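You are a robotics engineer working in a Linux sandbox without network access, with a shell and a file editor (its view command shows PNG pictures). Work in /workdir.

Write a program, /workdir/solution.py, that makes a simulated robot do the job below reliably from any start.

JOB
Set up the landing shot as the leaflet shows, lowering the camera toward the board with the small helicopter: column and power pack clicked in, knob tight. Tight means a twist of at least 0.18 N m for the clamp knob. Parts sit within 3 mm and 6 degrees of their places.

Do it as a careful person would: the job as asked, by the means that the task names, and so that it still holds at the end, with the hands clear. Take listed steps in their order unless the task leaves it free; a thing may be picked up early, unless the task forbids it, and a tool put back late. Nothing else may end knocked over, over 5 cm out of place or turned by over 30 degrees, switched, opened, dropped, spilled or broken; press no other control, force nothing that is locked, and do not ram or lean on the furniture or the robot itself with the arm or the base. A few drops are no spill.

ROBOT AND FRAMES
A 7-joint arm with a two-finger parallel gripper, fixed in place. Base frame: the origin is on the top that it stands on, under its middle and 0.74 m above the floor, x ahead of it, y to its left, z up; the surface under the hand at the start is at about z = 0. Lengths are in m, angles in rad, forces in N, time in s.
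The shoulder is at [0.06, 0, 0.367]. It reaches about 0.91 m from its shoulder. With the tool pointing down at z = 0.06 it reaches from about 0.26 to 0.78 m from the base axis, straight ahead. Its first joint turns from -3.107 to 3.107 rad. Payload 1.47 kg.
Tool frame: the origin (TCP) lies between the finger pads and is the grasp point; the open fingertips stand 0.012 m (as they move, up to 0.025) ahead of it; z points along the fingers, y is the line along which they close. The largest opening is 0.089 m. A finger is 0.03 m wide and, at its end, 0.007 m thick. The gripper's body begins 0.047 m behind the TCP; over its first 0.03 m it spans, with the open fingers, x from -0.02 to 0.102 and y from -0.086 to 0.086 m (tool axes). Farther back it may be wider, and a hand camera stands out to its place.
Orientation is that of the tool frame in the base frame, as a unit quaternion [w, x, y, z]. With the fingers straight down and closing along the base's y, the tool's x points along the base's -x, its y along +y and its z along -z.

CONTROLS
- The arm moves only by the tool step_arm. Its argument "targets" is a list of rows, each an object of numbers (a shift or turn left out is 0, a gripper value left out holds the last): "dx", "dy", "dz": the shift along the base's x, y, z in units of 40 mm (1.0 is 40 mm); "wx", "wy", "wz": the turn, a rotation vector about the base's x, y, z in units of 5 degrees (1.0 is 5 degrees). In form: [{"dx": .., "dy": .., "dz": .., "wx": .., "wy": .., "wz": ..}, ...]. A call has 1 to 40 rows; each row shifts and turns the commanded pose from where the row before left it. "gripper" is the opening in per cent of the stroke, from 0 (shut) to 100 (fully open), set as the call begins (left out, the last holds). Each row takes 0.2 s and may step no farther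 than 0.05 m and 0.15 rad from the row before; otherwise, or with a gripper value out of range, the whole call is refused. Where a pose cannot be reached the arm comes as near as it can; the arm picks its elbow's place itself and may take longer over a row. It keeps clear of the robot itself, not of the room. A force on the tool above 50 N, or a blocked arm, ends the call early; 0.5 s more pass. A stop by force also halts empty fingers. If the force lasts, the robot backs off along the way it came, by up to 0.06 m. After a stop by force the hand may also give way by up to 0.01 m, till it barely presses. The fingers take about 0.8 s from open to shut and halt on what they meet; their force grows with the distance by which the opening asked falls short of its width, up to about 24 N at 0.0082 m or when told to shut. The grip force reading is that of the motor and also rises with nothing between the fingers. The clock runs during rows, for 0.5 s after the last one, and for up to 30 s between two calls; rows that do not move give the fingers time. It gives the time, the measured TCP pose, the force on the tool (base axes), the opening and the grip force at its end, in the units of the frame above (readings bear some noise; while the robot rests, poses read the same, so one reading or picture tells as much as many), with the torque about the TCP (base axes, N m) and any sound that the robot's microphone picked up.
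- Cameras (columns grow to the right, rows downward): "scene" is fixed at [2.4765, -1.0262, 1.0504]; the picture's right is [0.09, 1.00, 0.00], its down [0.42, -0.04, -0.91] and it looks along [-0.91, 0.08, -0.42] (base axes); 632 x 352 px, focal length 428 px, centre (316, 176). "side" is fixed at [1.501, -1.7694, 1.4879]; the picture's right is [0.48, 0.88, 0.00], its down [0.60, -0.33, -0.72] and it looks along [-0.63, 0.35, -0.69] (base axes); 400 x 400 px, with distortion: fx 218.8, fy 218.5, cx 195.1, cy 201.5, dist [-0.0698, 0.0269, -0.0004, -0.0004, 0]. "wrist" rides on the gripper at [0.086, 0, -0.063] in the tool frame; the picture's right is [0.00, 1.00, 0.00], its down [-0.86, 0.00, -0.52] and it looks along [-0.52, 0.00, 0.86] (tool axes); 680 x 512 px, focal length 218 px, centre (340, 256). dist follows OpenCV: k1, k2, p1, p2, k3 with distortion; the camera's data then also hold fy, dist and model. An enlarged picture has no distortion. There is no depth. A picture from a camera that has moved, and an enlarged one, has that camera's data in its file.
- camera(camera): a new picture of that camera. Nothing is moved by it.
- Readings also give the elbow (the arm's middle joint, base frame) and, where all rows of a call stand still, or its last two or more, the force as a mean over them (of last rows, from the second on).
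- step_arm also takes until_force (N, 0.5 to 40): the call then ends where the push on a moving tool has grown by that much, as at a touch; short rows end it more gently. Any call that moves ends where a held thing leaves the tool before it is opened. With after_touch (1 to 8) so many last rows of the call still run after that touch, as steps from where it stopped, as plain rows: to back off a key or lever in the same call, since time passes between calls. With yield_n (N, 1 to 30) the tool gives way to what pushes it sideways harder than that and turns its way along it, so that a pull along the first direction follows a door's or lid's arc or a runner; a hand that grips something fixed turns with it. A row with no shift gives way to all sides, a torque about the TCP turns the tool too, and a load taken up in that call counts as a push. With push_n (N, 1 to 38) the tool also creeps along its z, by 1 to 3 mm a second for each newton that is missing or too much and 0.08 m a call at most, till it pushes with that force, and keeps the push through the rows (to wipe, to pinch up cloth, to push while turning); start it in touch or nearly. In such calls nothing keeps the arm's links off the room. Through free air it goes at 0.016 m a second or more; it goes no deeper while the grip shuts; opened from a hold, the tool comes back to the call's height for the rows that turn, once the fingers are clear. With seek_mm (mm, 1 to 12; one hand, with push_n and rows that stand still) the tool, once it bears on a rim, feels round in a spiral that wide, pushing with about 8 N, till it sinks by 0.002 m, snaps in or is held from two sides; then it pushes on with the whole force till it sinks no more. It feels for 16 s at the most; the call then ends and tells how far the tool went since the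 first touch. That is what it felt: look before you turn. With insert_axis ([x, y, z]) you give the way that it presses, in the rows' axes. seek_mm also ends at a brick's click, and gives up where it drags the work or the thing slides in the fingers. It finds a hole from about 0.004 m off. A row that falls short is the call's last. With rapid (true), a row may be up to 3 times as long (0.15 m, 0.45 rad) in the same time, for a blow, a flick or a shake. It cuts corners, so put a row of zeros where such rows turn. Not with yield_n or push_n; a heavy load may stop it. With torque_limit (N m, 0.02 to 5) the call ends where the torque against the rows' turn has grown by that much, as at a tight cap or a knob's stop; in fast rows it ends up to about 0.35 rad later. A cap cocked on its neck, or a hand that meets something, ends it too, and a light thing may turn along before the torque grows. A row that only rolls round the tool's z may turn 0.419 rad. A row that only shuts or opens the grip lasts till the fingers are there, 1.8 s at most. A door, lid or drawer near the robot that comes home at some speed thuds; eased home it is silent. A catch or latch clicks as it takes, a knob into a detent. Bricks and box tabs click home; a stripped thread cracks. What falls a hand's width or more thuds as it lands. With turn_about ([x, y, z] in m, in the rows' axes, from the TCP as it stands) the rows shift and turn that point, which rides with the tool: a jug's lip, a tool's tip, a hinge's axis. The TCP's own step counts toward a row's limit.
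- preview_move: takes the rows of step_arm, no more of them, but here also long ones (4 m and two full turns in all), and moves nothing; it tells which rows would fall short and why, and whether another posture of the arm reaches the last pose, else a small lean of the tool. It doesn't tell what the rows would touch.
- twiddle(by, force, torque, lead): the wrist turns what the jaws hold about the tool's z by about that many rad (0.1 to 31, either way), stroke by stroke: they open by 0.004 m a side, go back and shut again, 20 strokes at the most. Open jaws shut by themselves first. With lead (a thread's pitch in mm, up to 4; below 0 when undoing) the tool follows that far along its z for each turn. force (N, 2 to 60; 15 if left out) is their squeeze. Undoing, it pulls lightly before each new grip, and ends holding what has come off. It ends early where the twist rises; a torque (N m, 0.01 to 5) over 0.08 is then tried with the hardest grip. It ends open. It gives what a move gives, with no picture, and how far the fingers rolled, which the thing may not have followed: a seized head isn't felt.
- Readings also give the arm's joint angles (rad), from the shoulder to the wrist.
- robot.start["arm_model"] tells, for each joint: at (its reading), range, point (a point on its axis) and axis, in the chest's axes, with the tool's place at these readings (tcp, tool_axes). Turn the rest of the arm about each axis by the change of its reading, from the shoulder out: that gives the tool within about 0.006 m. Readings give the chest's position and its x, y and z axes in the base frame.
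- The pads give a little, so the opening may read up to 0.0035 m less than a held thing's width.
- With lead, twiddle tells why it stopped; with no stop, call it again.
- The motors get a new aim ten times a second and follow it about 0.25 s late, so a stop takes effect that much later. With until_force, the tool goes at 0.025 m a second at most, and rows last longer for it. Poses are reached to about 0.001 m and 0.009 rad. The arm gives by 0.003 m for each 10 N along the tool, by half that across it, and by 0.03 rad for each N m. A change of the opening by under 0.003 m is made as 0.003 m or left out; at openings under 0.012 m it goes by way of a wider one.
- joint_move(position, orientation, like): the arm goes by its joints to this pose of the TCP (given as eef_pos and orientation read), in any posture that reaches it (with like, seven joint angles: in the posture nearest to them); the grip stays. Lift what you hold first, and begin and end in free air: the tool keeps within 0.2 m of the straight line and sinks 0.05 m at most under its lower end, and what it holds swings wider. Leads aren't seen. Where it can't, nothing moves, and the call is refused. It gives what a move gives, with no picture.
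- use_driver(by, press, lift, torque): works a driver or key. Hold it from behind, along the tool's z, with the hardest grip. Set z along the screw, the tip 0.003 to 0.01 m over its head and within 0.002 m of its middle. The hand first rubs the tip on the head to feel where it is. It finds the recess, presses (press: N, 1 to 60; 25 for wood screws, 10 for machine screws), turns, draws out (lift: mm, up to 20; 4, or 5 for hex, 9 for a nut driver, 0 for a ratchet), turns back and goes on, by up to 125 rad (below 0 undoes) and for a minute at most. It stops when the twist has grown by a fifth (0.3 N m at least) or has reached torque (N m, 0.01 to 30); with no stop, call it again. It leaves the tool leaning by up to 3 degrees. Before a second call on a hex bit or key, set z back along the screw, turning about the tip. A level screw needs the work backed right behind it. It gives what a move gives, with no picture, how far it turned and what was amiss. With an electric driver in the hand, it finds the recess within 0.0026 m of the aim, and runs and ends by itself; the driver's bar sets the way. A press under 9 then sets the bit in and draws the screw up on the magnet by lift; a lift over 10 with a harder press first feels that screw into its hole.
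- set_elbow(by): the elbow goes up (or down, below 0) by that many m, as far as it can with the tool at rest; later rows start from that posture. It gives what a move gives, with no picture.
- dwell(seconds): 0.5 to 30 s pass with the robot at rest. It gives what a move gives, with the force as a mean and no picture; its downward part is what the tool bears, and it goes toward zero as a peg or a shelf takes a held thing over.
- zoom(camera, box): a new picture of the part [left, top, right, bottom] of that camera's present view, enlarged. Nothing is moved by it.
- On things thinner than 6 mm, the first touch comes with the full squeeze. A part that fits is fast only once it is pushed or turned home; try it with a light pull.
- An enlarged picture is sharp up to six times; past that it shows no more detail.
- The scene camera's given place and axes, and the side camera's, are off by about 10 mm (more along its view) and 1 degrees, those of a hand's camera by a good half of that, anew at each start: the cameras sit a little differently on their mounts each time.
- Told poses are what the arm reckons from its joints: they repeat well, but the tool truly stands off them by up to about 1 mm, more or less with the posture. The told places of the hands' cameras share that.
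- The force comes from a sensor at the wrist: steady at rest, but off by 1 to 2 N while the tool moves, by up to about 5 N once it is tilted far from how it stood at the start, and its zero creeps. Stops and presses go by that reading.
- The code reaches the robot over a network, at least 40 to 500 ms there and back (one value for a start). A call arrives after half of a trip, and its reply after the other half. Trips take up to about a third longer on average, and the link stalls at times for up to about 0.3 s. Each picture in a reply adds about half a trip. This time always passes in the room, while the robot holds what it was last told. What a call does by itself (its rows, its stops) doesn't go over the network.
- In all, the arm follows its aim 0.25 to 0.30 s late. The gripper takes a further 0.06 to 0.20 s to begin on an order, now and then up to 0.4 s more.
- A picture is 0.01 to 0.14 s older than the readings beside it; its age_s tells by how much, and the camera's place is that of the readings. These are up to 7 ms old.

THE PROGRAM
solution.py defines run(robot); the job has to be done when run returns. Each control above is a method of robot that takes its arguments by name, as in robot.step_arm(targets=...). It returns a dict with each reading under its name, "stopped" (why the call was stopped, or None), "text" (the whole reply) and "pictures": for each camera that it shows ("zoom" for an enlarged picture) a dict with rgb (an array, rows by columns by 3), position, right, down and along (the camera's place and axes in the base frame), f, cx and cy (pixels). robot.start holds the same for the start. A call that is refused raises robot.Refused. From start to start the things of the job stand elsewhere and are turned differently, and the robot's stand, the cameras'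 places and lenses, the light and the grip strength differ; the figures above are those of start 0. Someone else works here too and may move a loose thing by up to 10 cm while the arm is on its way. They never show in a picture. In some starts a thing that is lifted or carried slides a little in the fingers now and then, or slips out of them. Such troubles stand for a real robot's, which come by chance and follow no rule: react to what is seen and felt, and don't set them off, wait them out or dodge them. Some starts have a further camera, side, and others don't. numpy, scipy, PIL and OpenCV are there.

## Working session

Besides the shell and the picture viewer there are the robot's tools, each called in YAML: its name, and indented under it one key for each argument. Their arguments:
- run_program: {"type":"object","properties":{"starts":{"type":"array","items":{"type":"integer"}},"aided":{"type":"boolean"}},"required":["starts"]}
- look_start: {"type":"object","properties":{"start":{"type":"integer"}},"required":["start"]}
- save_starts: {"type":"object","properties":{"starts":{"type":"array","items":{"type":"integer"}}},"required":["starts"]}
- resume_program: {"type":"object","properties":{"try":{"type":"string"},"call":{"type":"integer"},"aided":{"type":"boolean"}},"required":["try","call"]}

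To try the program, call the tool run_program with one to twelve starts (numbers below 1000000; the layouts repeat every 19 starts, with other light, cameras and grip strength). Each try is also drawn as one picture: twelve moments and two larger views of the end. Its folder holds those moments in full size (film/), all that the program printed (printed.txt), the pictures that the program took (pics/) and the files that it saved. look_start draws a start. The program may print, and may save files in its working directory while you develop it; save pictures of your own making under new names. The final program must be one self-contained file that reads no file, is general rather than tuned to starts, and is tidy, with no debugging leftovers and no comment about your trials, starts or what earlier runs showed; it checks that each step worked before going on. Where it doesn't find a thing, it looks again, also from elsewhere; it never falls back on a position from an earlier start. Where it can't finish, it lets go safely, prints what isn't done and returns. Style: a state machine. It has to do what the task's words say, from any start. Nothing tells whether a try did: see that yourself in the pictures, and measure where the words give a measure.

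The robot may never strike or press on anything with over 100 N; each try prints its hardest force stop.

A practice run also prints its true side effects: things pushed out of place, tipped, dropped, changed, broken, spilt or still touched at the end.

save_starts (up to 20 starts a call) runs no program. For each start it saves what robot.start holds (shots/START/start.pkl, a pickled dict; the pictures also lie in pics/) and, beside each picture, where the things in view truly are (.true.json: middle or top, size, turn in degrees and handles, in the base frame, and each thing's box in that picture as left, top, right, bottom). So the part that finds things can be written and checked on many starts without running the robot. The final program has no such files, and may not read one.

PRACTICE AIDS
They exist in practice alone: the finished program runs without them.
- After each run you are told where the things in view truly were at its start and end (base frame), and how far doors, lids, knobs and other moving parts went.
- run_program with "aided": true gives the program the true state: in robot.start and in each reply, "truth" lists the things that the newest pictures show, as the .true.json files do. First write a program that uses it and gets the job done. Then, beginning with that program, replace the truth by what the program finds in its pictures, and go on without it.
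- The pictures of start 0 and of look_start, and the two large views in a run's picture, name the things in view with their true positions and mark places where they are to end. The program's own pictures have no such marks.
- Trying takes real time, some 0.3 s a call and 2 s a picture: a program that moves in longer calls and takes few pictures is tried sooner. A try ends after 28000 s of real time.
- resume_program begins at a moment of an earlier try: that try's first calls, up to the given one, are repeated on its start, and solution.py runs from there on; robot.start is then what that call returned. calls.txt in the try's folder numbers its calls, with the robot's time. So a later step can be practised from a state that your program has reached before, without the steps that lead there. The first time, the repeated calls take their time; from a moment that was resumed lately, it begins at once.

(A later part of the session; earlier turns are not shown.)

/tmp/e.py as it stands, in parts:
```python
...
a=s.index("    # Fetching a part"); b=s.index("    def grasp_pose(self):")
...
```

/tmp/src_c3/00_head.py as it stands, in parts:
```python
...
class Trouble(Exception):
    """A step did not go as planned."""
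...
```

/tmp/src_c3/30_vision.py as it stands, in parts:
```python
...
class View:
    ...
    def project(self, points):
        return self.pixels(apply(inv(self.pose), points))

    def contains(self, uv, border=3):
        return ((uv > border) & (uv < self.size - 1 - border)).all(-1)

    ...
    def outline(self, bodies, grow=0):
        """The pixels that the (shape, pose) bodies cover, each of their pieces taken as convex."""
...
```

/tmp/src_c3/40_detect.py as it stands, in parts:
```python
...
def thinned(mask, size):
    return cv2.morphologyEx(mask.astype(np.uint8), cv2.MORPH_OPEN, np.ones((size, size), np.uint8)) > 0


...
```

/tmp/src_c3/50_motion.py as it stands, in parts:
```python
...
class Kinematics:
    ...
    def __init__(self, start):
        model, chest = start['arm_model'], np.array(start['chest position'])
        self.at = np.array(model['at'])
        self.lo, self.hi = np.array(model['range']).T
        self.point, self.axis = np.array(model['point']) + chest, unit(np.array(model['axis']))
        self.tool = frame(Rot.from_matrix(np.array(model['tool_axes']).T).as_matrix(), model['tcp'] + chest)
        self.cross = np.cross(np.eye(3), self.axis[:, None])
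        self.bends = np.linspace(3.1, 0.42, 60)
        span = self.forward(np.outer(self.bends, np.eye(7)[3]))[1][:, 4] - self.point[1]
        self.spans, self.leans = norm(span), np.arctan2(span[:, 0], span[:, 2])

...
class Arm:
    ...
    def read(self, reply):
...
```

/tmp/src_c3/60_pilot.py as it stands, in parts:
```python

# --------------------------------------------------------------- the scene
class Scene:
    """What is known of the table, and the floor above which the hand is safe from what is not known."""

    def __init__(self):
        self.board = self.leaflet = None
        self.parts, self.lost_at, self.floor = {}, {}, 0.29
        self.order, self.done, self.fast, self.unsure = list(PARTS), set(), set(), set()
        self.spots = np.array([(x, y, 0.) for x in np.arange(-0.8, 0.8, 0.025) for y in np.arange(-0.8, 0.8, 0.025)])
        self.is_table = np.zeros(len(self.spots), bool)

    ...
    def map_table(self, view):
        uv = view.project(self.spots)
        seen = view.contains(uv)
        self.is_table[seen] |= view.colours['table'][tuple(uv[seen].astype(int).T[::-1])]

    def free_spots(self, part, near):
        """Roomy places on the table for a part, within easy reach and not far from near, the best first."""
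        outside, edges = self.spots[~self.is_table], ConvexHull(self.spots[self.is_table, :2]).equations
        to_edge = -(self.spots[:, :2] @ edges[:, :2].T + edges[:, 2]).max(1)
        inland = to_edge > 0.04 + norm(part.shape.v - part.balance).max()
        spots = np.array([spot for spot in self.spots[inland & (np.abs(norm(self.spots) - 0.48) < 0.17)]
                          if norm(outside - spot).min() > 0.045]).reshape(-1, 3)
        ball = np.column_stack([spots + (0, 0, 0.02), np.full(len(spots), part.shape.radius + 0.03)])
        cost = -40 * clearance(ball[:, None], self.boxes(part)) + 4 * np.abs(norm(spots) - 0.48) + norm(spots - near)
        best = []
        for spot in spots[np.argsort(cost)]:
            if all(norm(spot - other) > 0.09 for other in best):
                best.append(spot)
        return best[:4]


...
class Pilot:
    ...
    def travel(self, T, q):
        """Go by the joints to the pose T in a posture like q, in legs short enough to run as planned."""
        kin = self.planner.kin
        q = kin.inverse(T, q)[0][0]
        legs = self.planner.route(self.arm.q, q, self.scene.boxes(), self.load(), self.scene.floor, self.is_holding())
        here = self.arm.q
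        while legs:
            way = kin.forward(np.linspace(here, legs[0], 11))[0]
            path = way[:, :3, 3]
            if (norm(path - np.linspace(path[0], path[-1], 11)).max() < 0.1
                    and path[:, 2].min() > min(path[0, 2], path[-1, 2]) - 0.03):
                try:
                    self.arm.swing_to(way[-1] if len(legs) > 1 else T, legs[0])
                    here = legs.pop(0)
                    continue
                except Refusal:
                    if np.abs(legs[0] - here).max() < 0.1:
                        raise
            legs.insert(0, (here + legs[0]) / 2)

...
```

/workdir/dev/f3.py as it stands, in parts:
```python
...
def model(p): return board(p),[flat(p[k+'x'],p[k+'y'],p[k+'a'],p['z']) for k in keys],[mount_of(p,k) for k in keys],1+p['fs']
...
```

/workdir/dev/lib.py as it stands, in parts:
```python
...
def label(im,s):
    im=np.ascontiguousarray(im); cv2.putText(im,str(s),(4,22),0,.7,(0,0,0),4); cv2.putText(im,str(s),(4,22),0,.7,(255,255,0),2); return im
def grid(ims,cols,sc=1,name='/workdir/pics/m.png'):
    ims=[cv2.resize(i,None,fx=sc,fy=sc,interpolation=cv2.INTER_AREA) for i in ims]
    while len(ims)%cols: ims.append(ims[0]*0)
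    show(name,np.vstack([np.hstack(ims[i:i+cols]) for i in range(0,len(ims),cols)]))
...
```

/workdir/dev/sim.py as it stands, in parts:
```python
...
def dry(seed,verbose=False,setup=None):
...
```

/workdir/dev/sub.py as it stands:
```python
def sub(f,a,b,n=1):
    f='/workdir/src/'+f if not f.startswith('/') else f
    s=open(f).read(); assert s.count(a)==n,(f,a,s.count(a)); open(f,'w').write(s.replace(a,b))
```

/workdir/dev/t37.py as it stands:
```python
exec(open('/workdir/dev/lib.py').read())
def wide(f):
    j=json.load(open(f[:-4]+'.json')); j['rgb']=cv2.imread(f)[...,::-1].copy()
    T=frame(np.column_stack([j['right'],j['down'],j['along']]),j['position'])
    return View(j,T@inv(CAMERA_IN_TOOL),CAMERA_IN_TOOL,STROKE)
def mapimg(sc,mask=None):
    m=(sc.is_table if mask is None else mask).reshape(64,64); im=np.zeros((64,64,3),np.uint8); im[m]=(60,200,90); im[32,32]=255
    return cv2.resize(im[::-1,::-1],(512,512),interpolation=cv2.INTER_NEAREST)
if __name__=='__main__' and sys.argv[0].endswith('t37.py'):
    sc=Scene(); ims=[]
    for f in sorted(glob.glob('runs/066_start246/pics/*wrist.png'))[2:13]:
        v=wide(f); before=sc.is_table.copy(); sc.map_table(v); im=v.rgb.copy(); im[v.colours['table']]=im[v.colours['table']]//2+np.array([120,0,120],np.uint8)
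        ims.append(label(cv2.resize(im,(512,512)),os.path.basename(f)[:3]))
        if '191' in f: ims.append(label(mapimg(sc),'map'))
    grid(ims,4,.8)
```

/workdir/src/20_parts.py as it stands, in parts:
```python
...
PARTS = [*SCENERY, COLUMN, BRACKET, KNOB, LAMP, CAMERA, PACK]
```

View /workdir/pics/m.png

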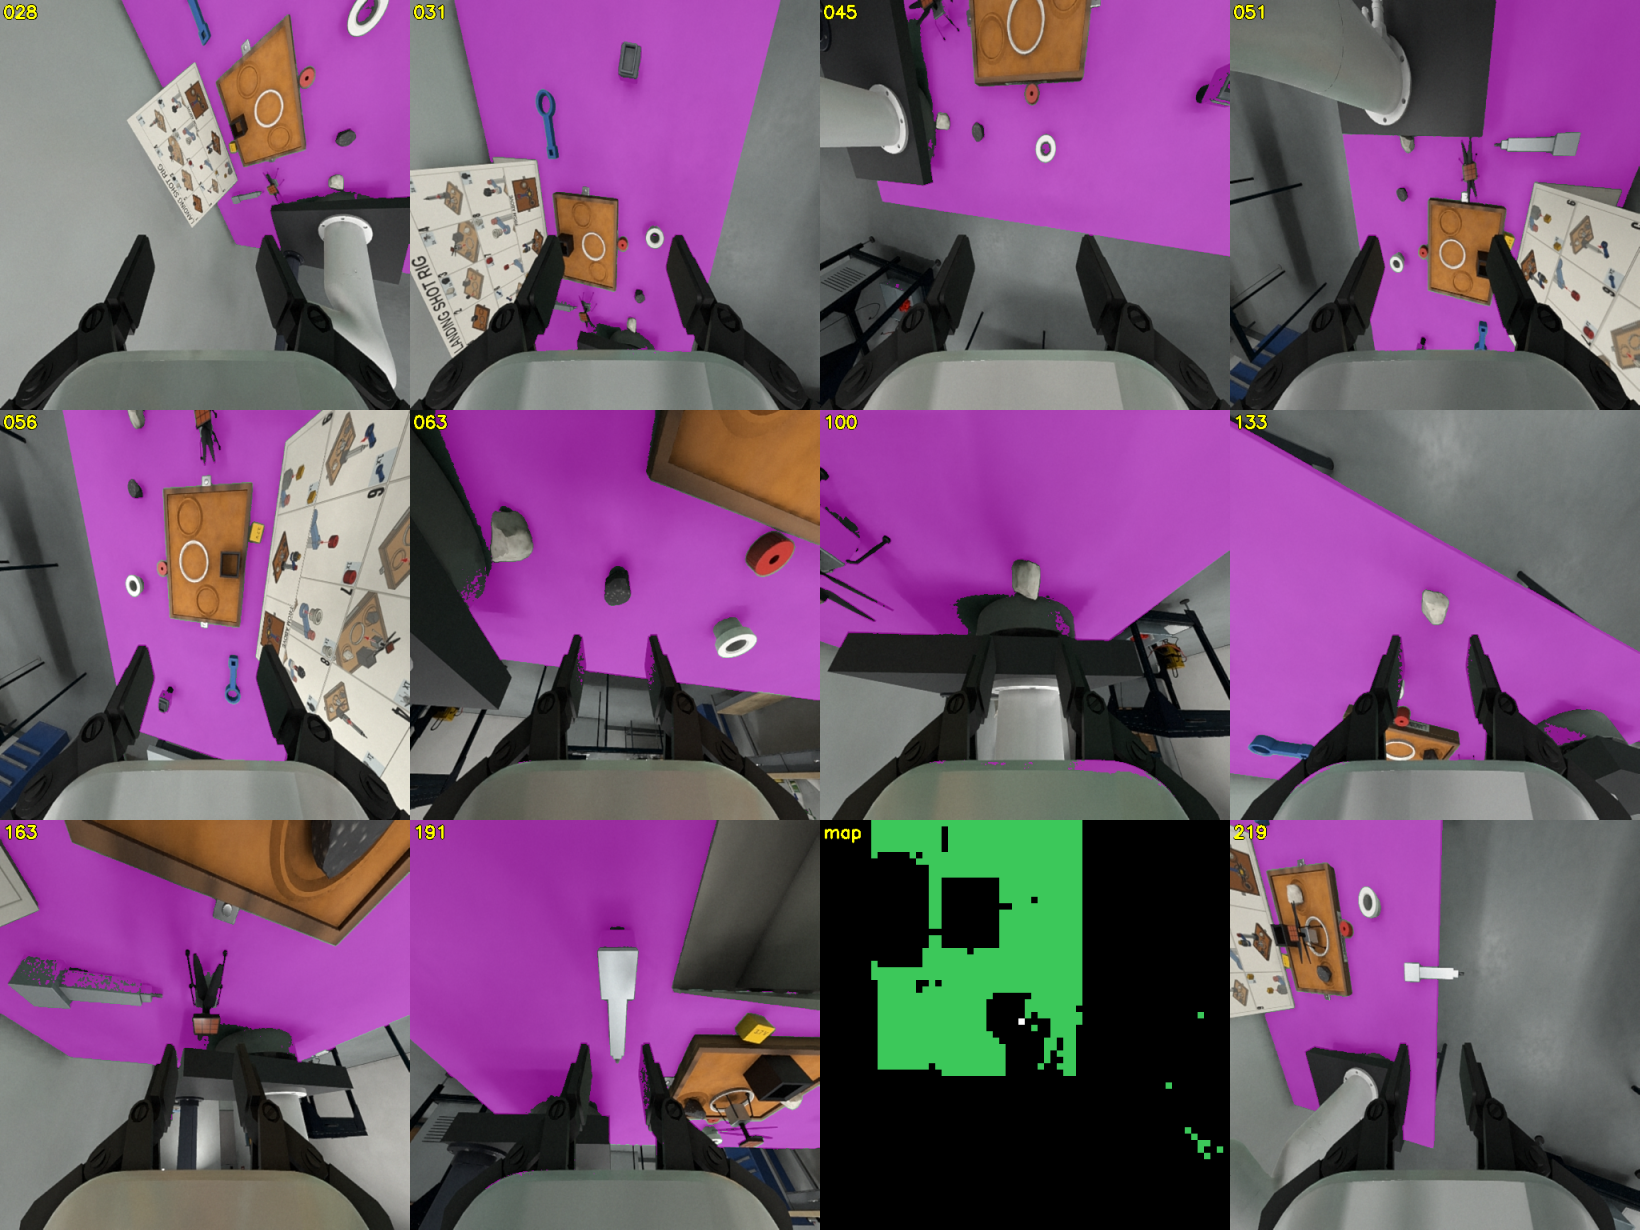

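```bash
cd /workdir && rm -rf /tmp/src_c4 && cp -r src /tmp/src_c4 && python - <<'E'
exec(open('dev/sub.py').read())
sub('60_pilot.py',"""        self.spots = np.array([(x, y, 0.) for x in np.arange(-0.8, 0.8, 0.025) for y in np.arange(-0.8, 0.8, 0.025)])
""","""        self.spots = np.array([(x, y, 0.) for x in MAP_LINES for y in MAP_LINES])
""")
sub('60_pilot.py',"""# --------------------------------------------------------------- the scene
""","""# --------------------------------------------------------------- the scene
MAP_LINES = np.arange(-32, 32) * 0.025


""")
sub('60_pilot.py',"""        uv = view.project(self.spots)
        seen = view.contains(uv)
        self.is_table[seen] |= view.colours['table'][tuple(uv[seen].astype(int).T[::-1])]
""","""        uv, bare = view.project(self.spots), view.colours['table'] & ~view.outline([view.hand], 4)
        seen = view.contains(uv)
        self.is_table[seen] |= bare[tuple(uv[seen].astype(int).T[::-1])]
""")
sub('60_pilot.py',"""        outside, edges = self.spots[~self.is_table], ConvexHull(self.spots[self.is_table, :2]).equations
""","""        broad = thinned(self.is_table.reshape(len(MAP_LINES), -1), 3).ravel()
        outside, edges = self.spots[~self.is_table], ConvexHull(self.spots[broad, :2]).equations
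""")
sub('50_motion.py',"""        self.lo, self.hi = np.array(model['range']).T
""","""        self.lo, self.hi = np.array(model['range']).T
        self.lo[1] = max(self.lo[1], -1.25)  # leaning farther back, the arm would fold up on itself
""")
sub('60_pilot.py',"""                    here = legs.pop(0)
                    continue
""","""                    here = legs.pop(0)
                    if np.abs(self.arm.q - here).max() > 0.7:
                        raise Trouble('the arm has taken another posture than the one planned')
                    continue
""")
E
cat > dev/t38.py <<'E'
exec(open('/workdir/dev/t37.py').read())
ims=[]
for run in sorted(glob.glob('runs/06[46]_*')+glob.glob('runs/05[58]_*')):
    sc=Scene(); old=np.zeros(len(sc.spots),bool)
    fs=sorted(glob.glob(run+'/pics/*wrist.png'))[2:]
    for f in fs:
        v=wide(f); sc.map_table(v); uv=v.project(sc.spots); seen=v.contains(uv); old[seen]|=v.colours['table'][tuple(uv[seen].astype(int).T[::-1])]
    im=mapimg(sc); broad=thinned(sc.is_table.reshape(64,-1),3).ravel()
    for m,c in((old,(255,60,60)),(broad,(255,255,0))):
        P=sc.spots[m,:2]; P=P[ConvexHull(P).vertices]; uv=np.column_stack([(0.775-P[:,1])/.025*8+4,(0.775-P[:,0])/.025*8+4]).astype(np.int32)
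        cv2.polylines(im,[uv],True,c,4)
    ims.append(label(im,run[-3:]))
grid(ims,10,.33)
E
python dev/t38.py
```

```text
Traceback (most recent call last):
  File "/workdir/dev/t38.py", line 10, in <module>
    P=sc.spots[m,:2]; P=P[ConvexHull(P).vertices]; uv=np.column_stack([(0.775-P[:,1])/.025*8+4,(0.775-P[:,0])/.025*8+4]).astype(np.int32)
                          ~~~~~~~~~~^^^
  File "scipy/spatial/_qhull.pyx", line 2492, in scipy.spatial._qhull.ConvexHull.__init__
  File "scipy/spatial/_qhull.pyx", line 280, in scipy.spatial._qhull._Qhull.__init__
ValueError: No points given
```

View /workdir/pics/m.png

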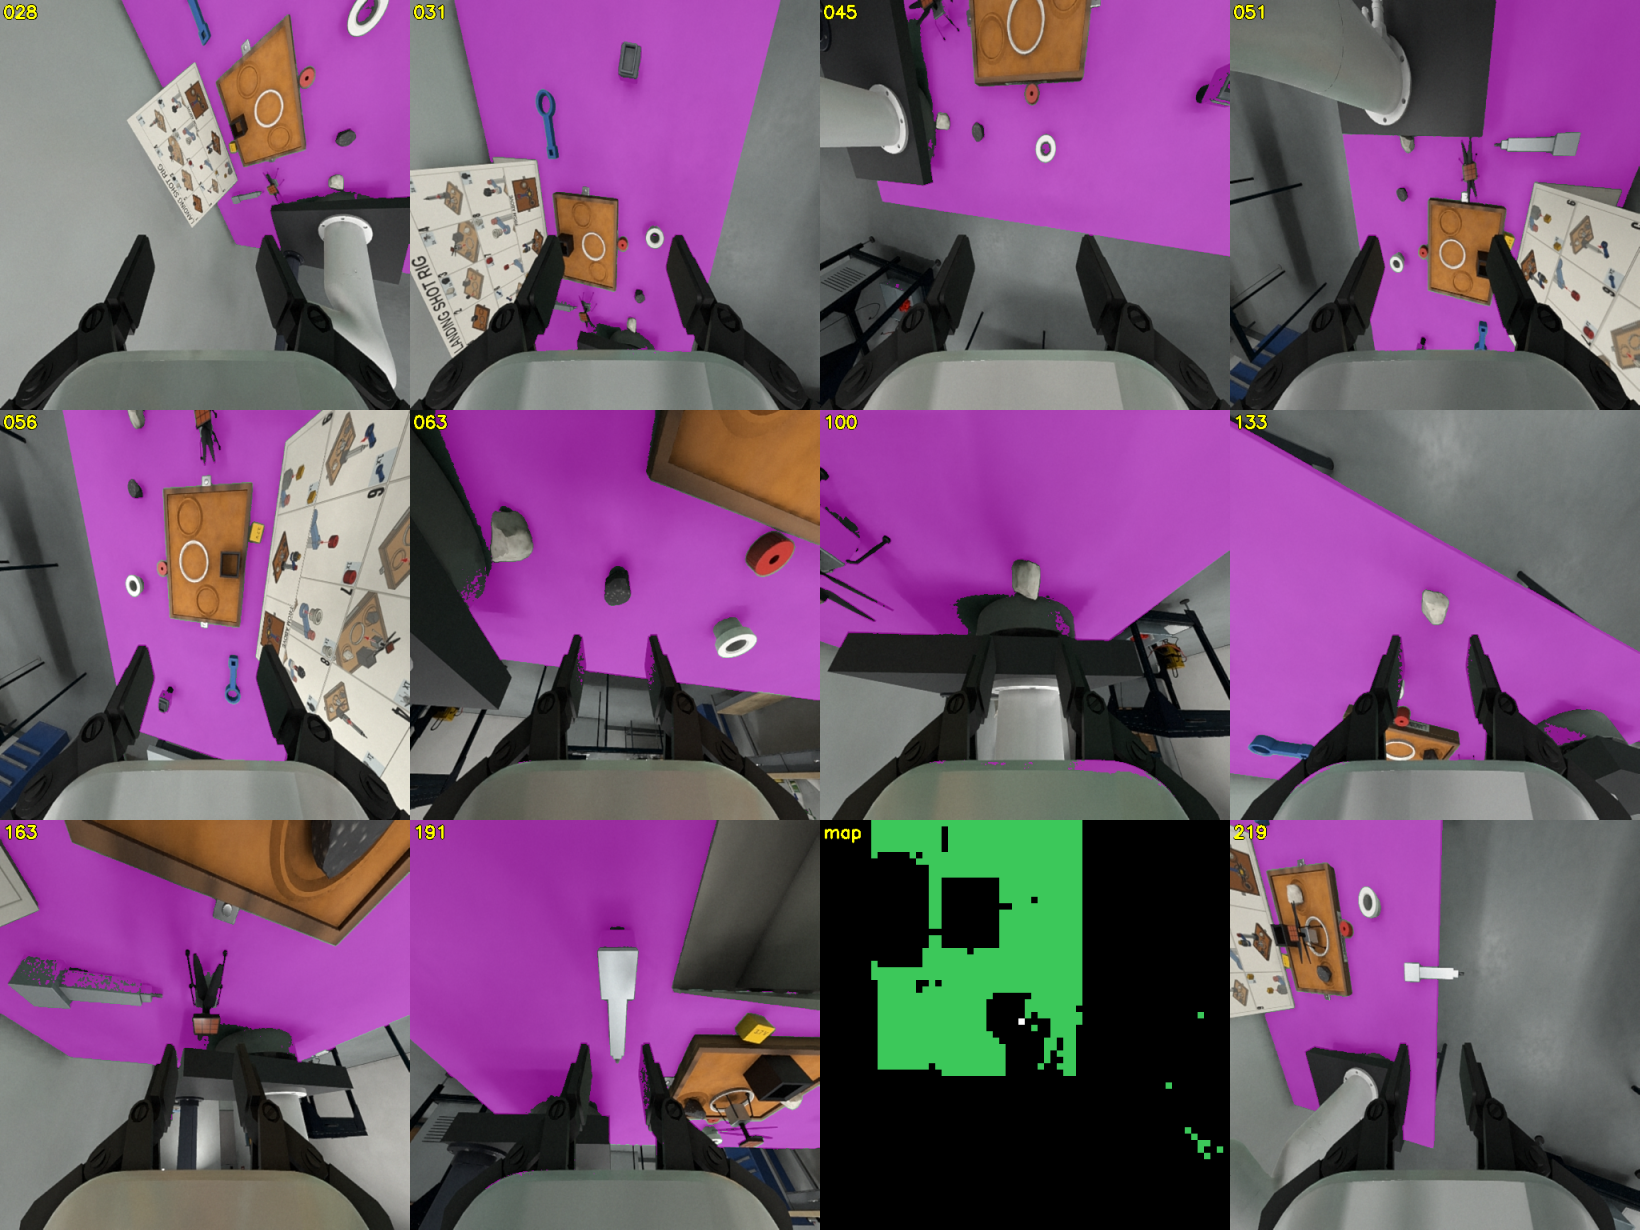

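```bash
cd /workdir && sed -i "s/^    for f in fs:/    if len(fs)<6: continue\n    for f in fs:/" dev/t38.py && python dev/t38.py
```

```text
(no output)
```

View /workdir/pics/m.png

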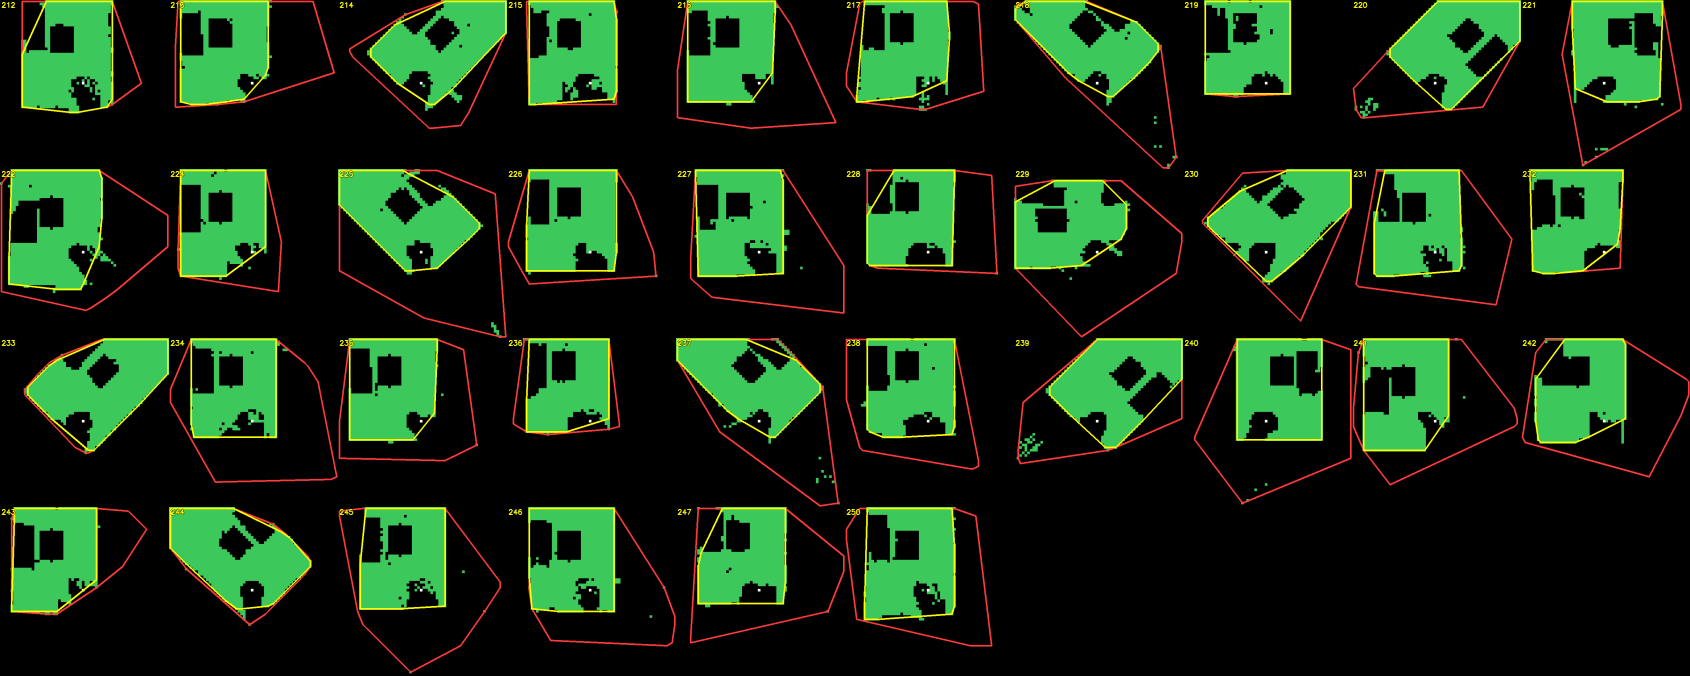

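```bash
cd /workdir && grep -n -A12 "def scene_of" dev/t5.py | cut -c1-220; cat > dev/t39.py <<'E'
import sys; a=sys.argv[:]; sys.argv=['x']
exec(open('/workdir/dev/sim.py').read())
exec(open('/workdir/dev/t37.py').read().split('\n',1)[1])
_so=scene_of
def scene_of(s):
    sc=_so(s); run=[r for r in sorted(glob.glob('/workdir/runs/06[46]_*')+glob.glob('/workdir/runs/058_*')) if int(r.split('start')[1])%19==s][-1]
    m=Scene()
    for f in sorted(glob.glob(run+'/pics/*wrist.png'))[2:7]: m.map_table(wide(f))
    sc.is_table=m.is_table; print('   spots',[len(sc.free_spots(p,np.zeros(3))) for p in PARTS],end=' ')
    return sc
for seed in range(int(a[1]),int(a[2])):
    t=time.time(); print('%3d'%seed,dry(seed),round(time.time()-t),flush=True)
E
(timeout 570 python dev/t39.py 0 10 > /tmp/s1.txt 2>&1 & timeout 570 python dev/t39.py 10 19 > /tmp/s2.txt 2>&1; wait); cat /tmp/s1.txt /tmp/s2.txt
```

```text
5:def scene_of(s):
6-    sc=Scene(); sc.board=LAY[s]['board']; sc.leaflet=LAY[s]['leaflet']; sc.parts={NAMES[n]:T for n,T in LAY[s]['parts'].items()}
7-    loc=apply(inv(sc.board),sc.spots); sc.is_table=(loc[:,1]>-.42)&(loc[:,1]<.33)&(np.abs(loc[:,0])<.55); return sc
8-def chain(sc,p,early=False):
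9-    out=''
10-    for k in range(6):
11-        here=sc.parts[p]
12-        try: i,tw,stage=GR[p].plan(sc,early)
13-        except TypeError: return out+' FAIL'
14-        G=GR[p].poses[i]
15-        out+=' %d>%d'%(lean(here@tw@G),lean((sc.home(p) if stage is None else stage)@G))
16-        if p in BOULDERS: out+='w%d'%(1000*GR[p].widths[i])
17-        if stage is None: return out
   spots [4, 4, 4, 4, 4, 4, 4, 4, 4]   0 ok   tries 9  52
   spots [4, 4, 4, 4, 4, 4, 4, 4, 4]   1 ok   tries 9  40
   spots [4, 4, 4, 4, 4, 4, 4, 4, 4]   2 ok   tries 11  60
   spots [4, 4, 4, 4, 4, 4, 4, 4, 4]   3 ok   tries 10  40
   spots [4, 4, 4, 4, 4, 4, 4, 4, 4]   4 ok   tries 10  48
   spots [4, 4, 4, 4, 4, 4, 4, 4, 4]   5 ok   tries 11  49
   spots [4, 4, 4, 4, 4, 4, 4, 4, 4]   6 ok   tries 11  38
   spots [4, 4, 4, 4, 4, 4, 4, 4, 4]   7 ok   tries 10  37
   spots [4, 4, 4, 4, 4, 4, 4, 4, 4]   8 ok   tries 9  36
   spots [4, 4, 4, 4, 4, 4, 4, 4, 4]   9 ok   tries 9  39
   spots [4, 4, 4, 4, 4, 4, 4, 4, 4]  10 ok   tries 10  52
   spots [4, 4, 4, 4, 4, 4, 4, 4, 4]  11 ok   tries 9  54
   spots [4, 4, 4, 4, 4, 4, 4, 4, 4]  12 ok   tries 10  36
   spots [4, 4, 4, 4, 4, 4, 4, 4, 4]  13 ok   tries 11  43
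   spots [4, 4, 4, 4, 4, 4, 4, 4, 4]  14 ok   tries 9  39
   spots [4, 4, 4, 4, 4, 4, 4, 4, 4]  15 ok   tries 11  43
   spots [4, 4, 4, 4, 4, 4, 4, 4, 4]  16 ok   tries 10  45
   spots [4, 4, 4, 4, 4, 4, 4, 4, 4]  17 ok   tries 10  42
   spots [4, 4, 4, 4, 4, 4, 4, 4, 4]  18 ok   tries 12  52
```

```bash
cd /workdir && cat dev/build.sh && awk 'length>120' src/*.py | wc -l && cp solution.py /tmp/solution_before_c5.py && dev/build.sh && wc -l solution.py && diff dev/final_candidate_4.py solution.py; python3 -c "import ast;ast.parse(open('/workdir/solution.py').read())"; ps aux | grep python | head
```

```text
#!/bin/bash
cd /workdir; cat src/*.py "$@" > solution.py; python -m py_compile solution.py && wc -l solution.py; rm -rf __pycache__
0
2177 solution.py
2177 solution.py
806a807
>         self.lo[1] = max(self.lo[1], -1.25)  # leaning farther back, the arm would fold up on itself
1356a1358,1360
> MAP_LINES = np.arange(-32, 32) * 0.025
> 
> 
1364c1368
<         self.spots = np.array([(x, y, 0.) for x in np.arange(-0.8, 0.8, 0.025) for y in np.arange(-0.8, 0.8, 0.025)])
---
>         self.spots = np.array([(x, y, 0.) for x in MAP_LINES for y in MAP_LINES])
1431c1435
<         uv = view.project(self.spots)
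---
>         uv, bare = view.project(self.spots), view.colours['table'] & ~view.outline([view.hand], 4)
1433c1437
<         self.is_table[seen] |= view.colours['table'][tuple(uv[seen].astype(int).T[::-1])]
---
>         self.is_table[seen] |= bare[tuple(uv[seen].astype(int).T[::-1])]
1437c1441,1442
<         outside, edges = self.spots[~self.is_table], ConvexHull(self.spots[self.is_table, :2]).equations
---
>         broad = thinned(self.is_table.reshape(len(MAP_LINES), -1), 3).ravel()
>         outside, edges = self.spots[~self.is_table], ConvexHull(self.spots[broad, :2]).equations
1479a1485,1486
>                     if np.abs(self.arm.q - here).max() > 0.7:
>                         raise Trouble('the arm has taken another posture than the one planned')
agent    20140  0.0  0.0   4320  2668 ?        S    13:03   0:00 grep python
```

```bash
cd /workdir && cp solution.py dev/final_candidate_5.py && rm -rf /tmp/src_c5 && cp -r src /tmp/src_c5 && grep -n "truth\|open(\|pickle\|imwrite\|\.save(" solution.py | head; grep -n "print(" solution.py
```

```text
1744:                print(f'{state.__name__}: {trouble}')
1749:        print('Not done: ' + ', '.join(missing) if missing else 'The landing shot is set up.')
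1817:            print(f'The {part.name} does not show.')
```

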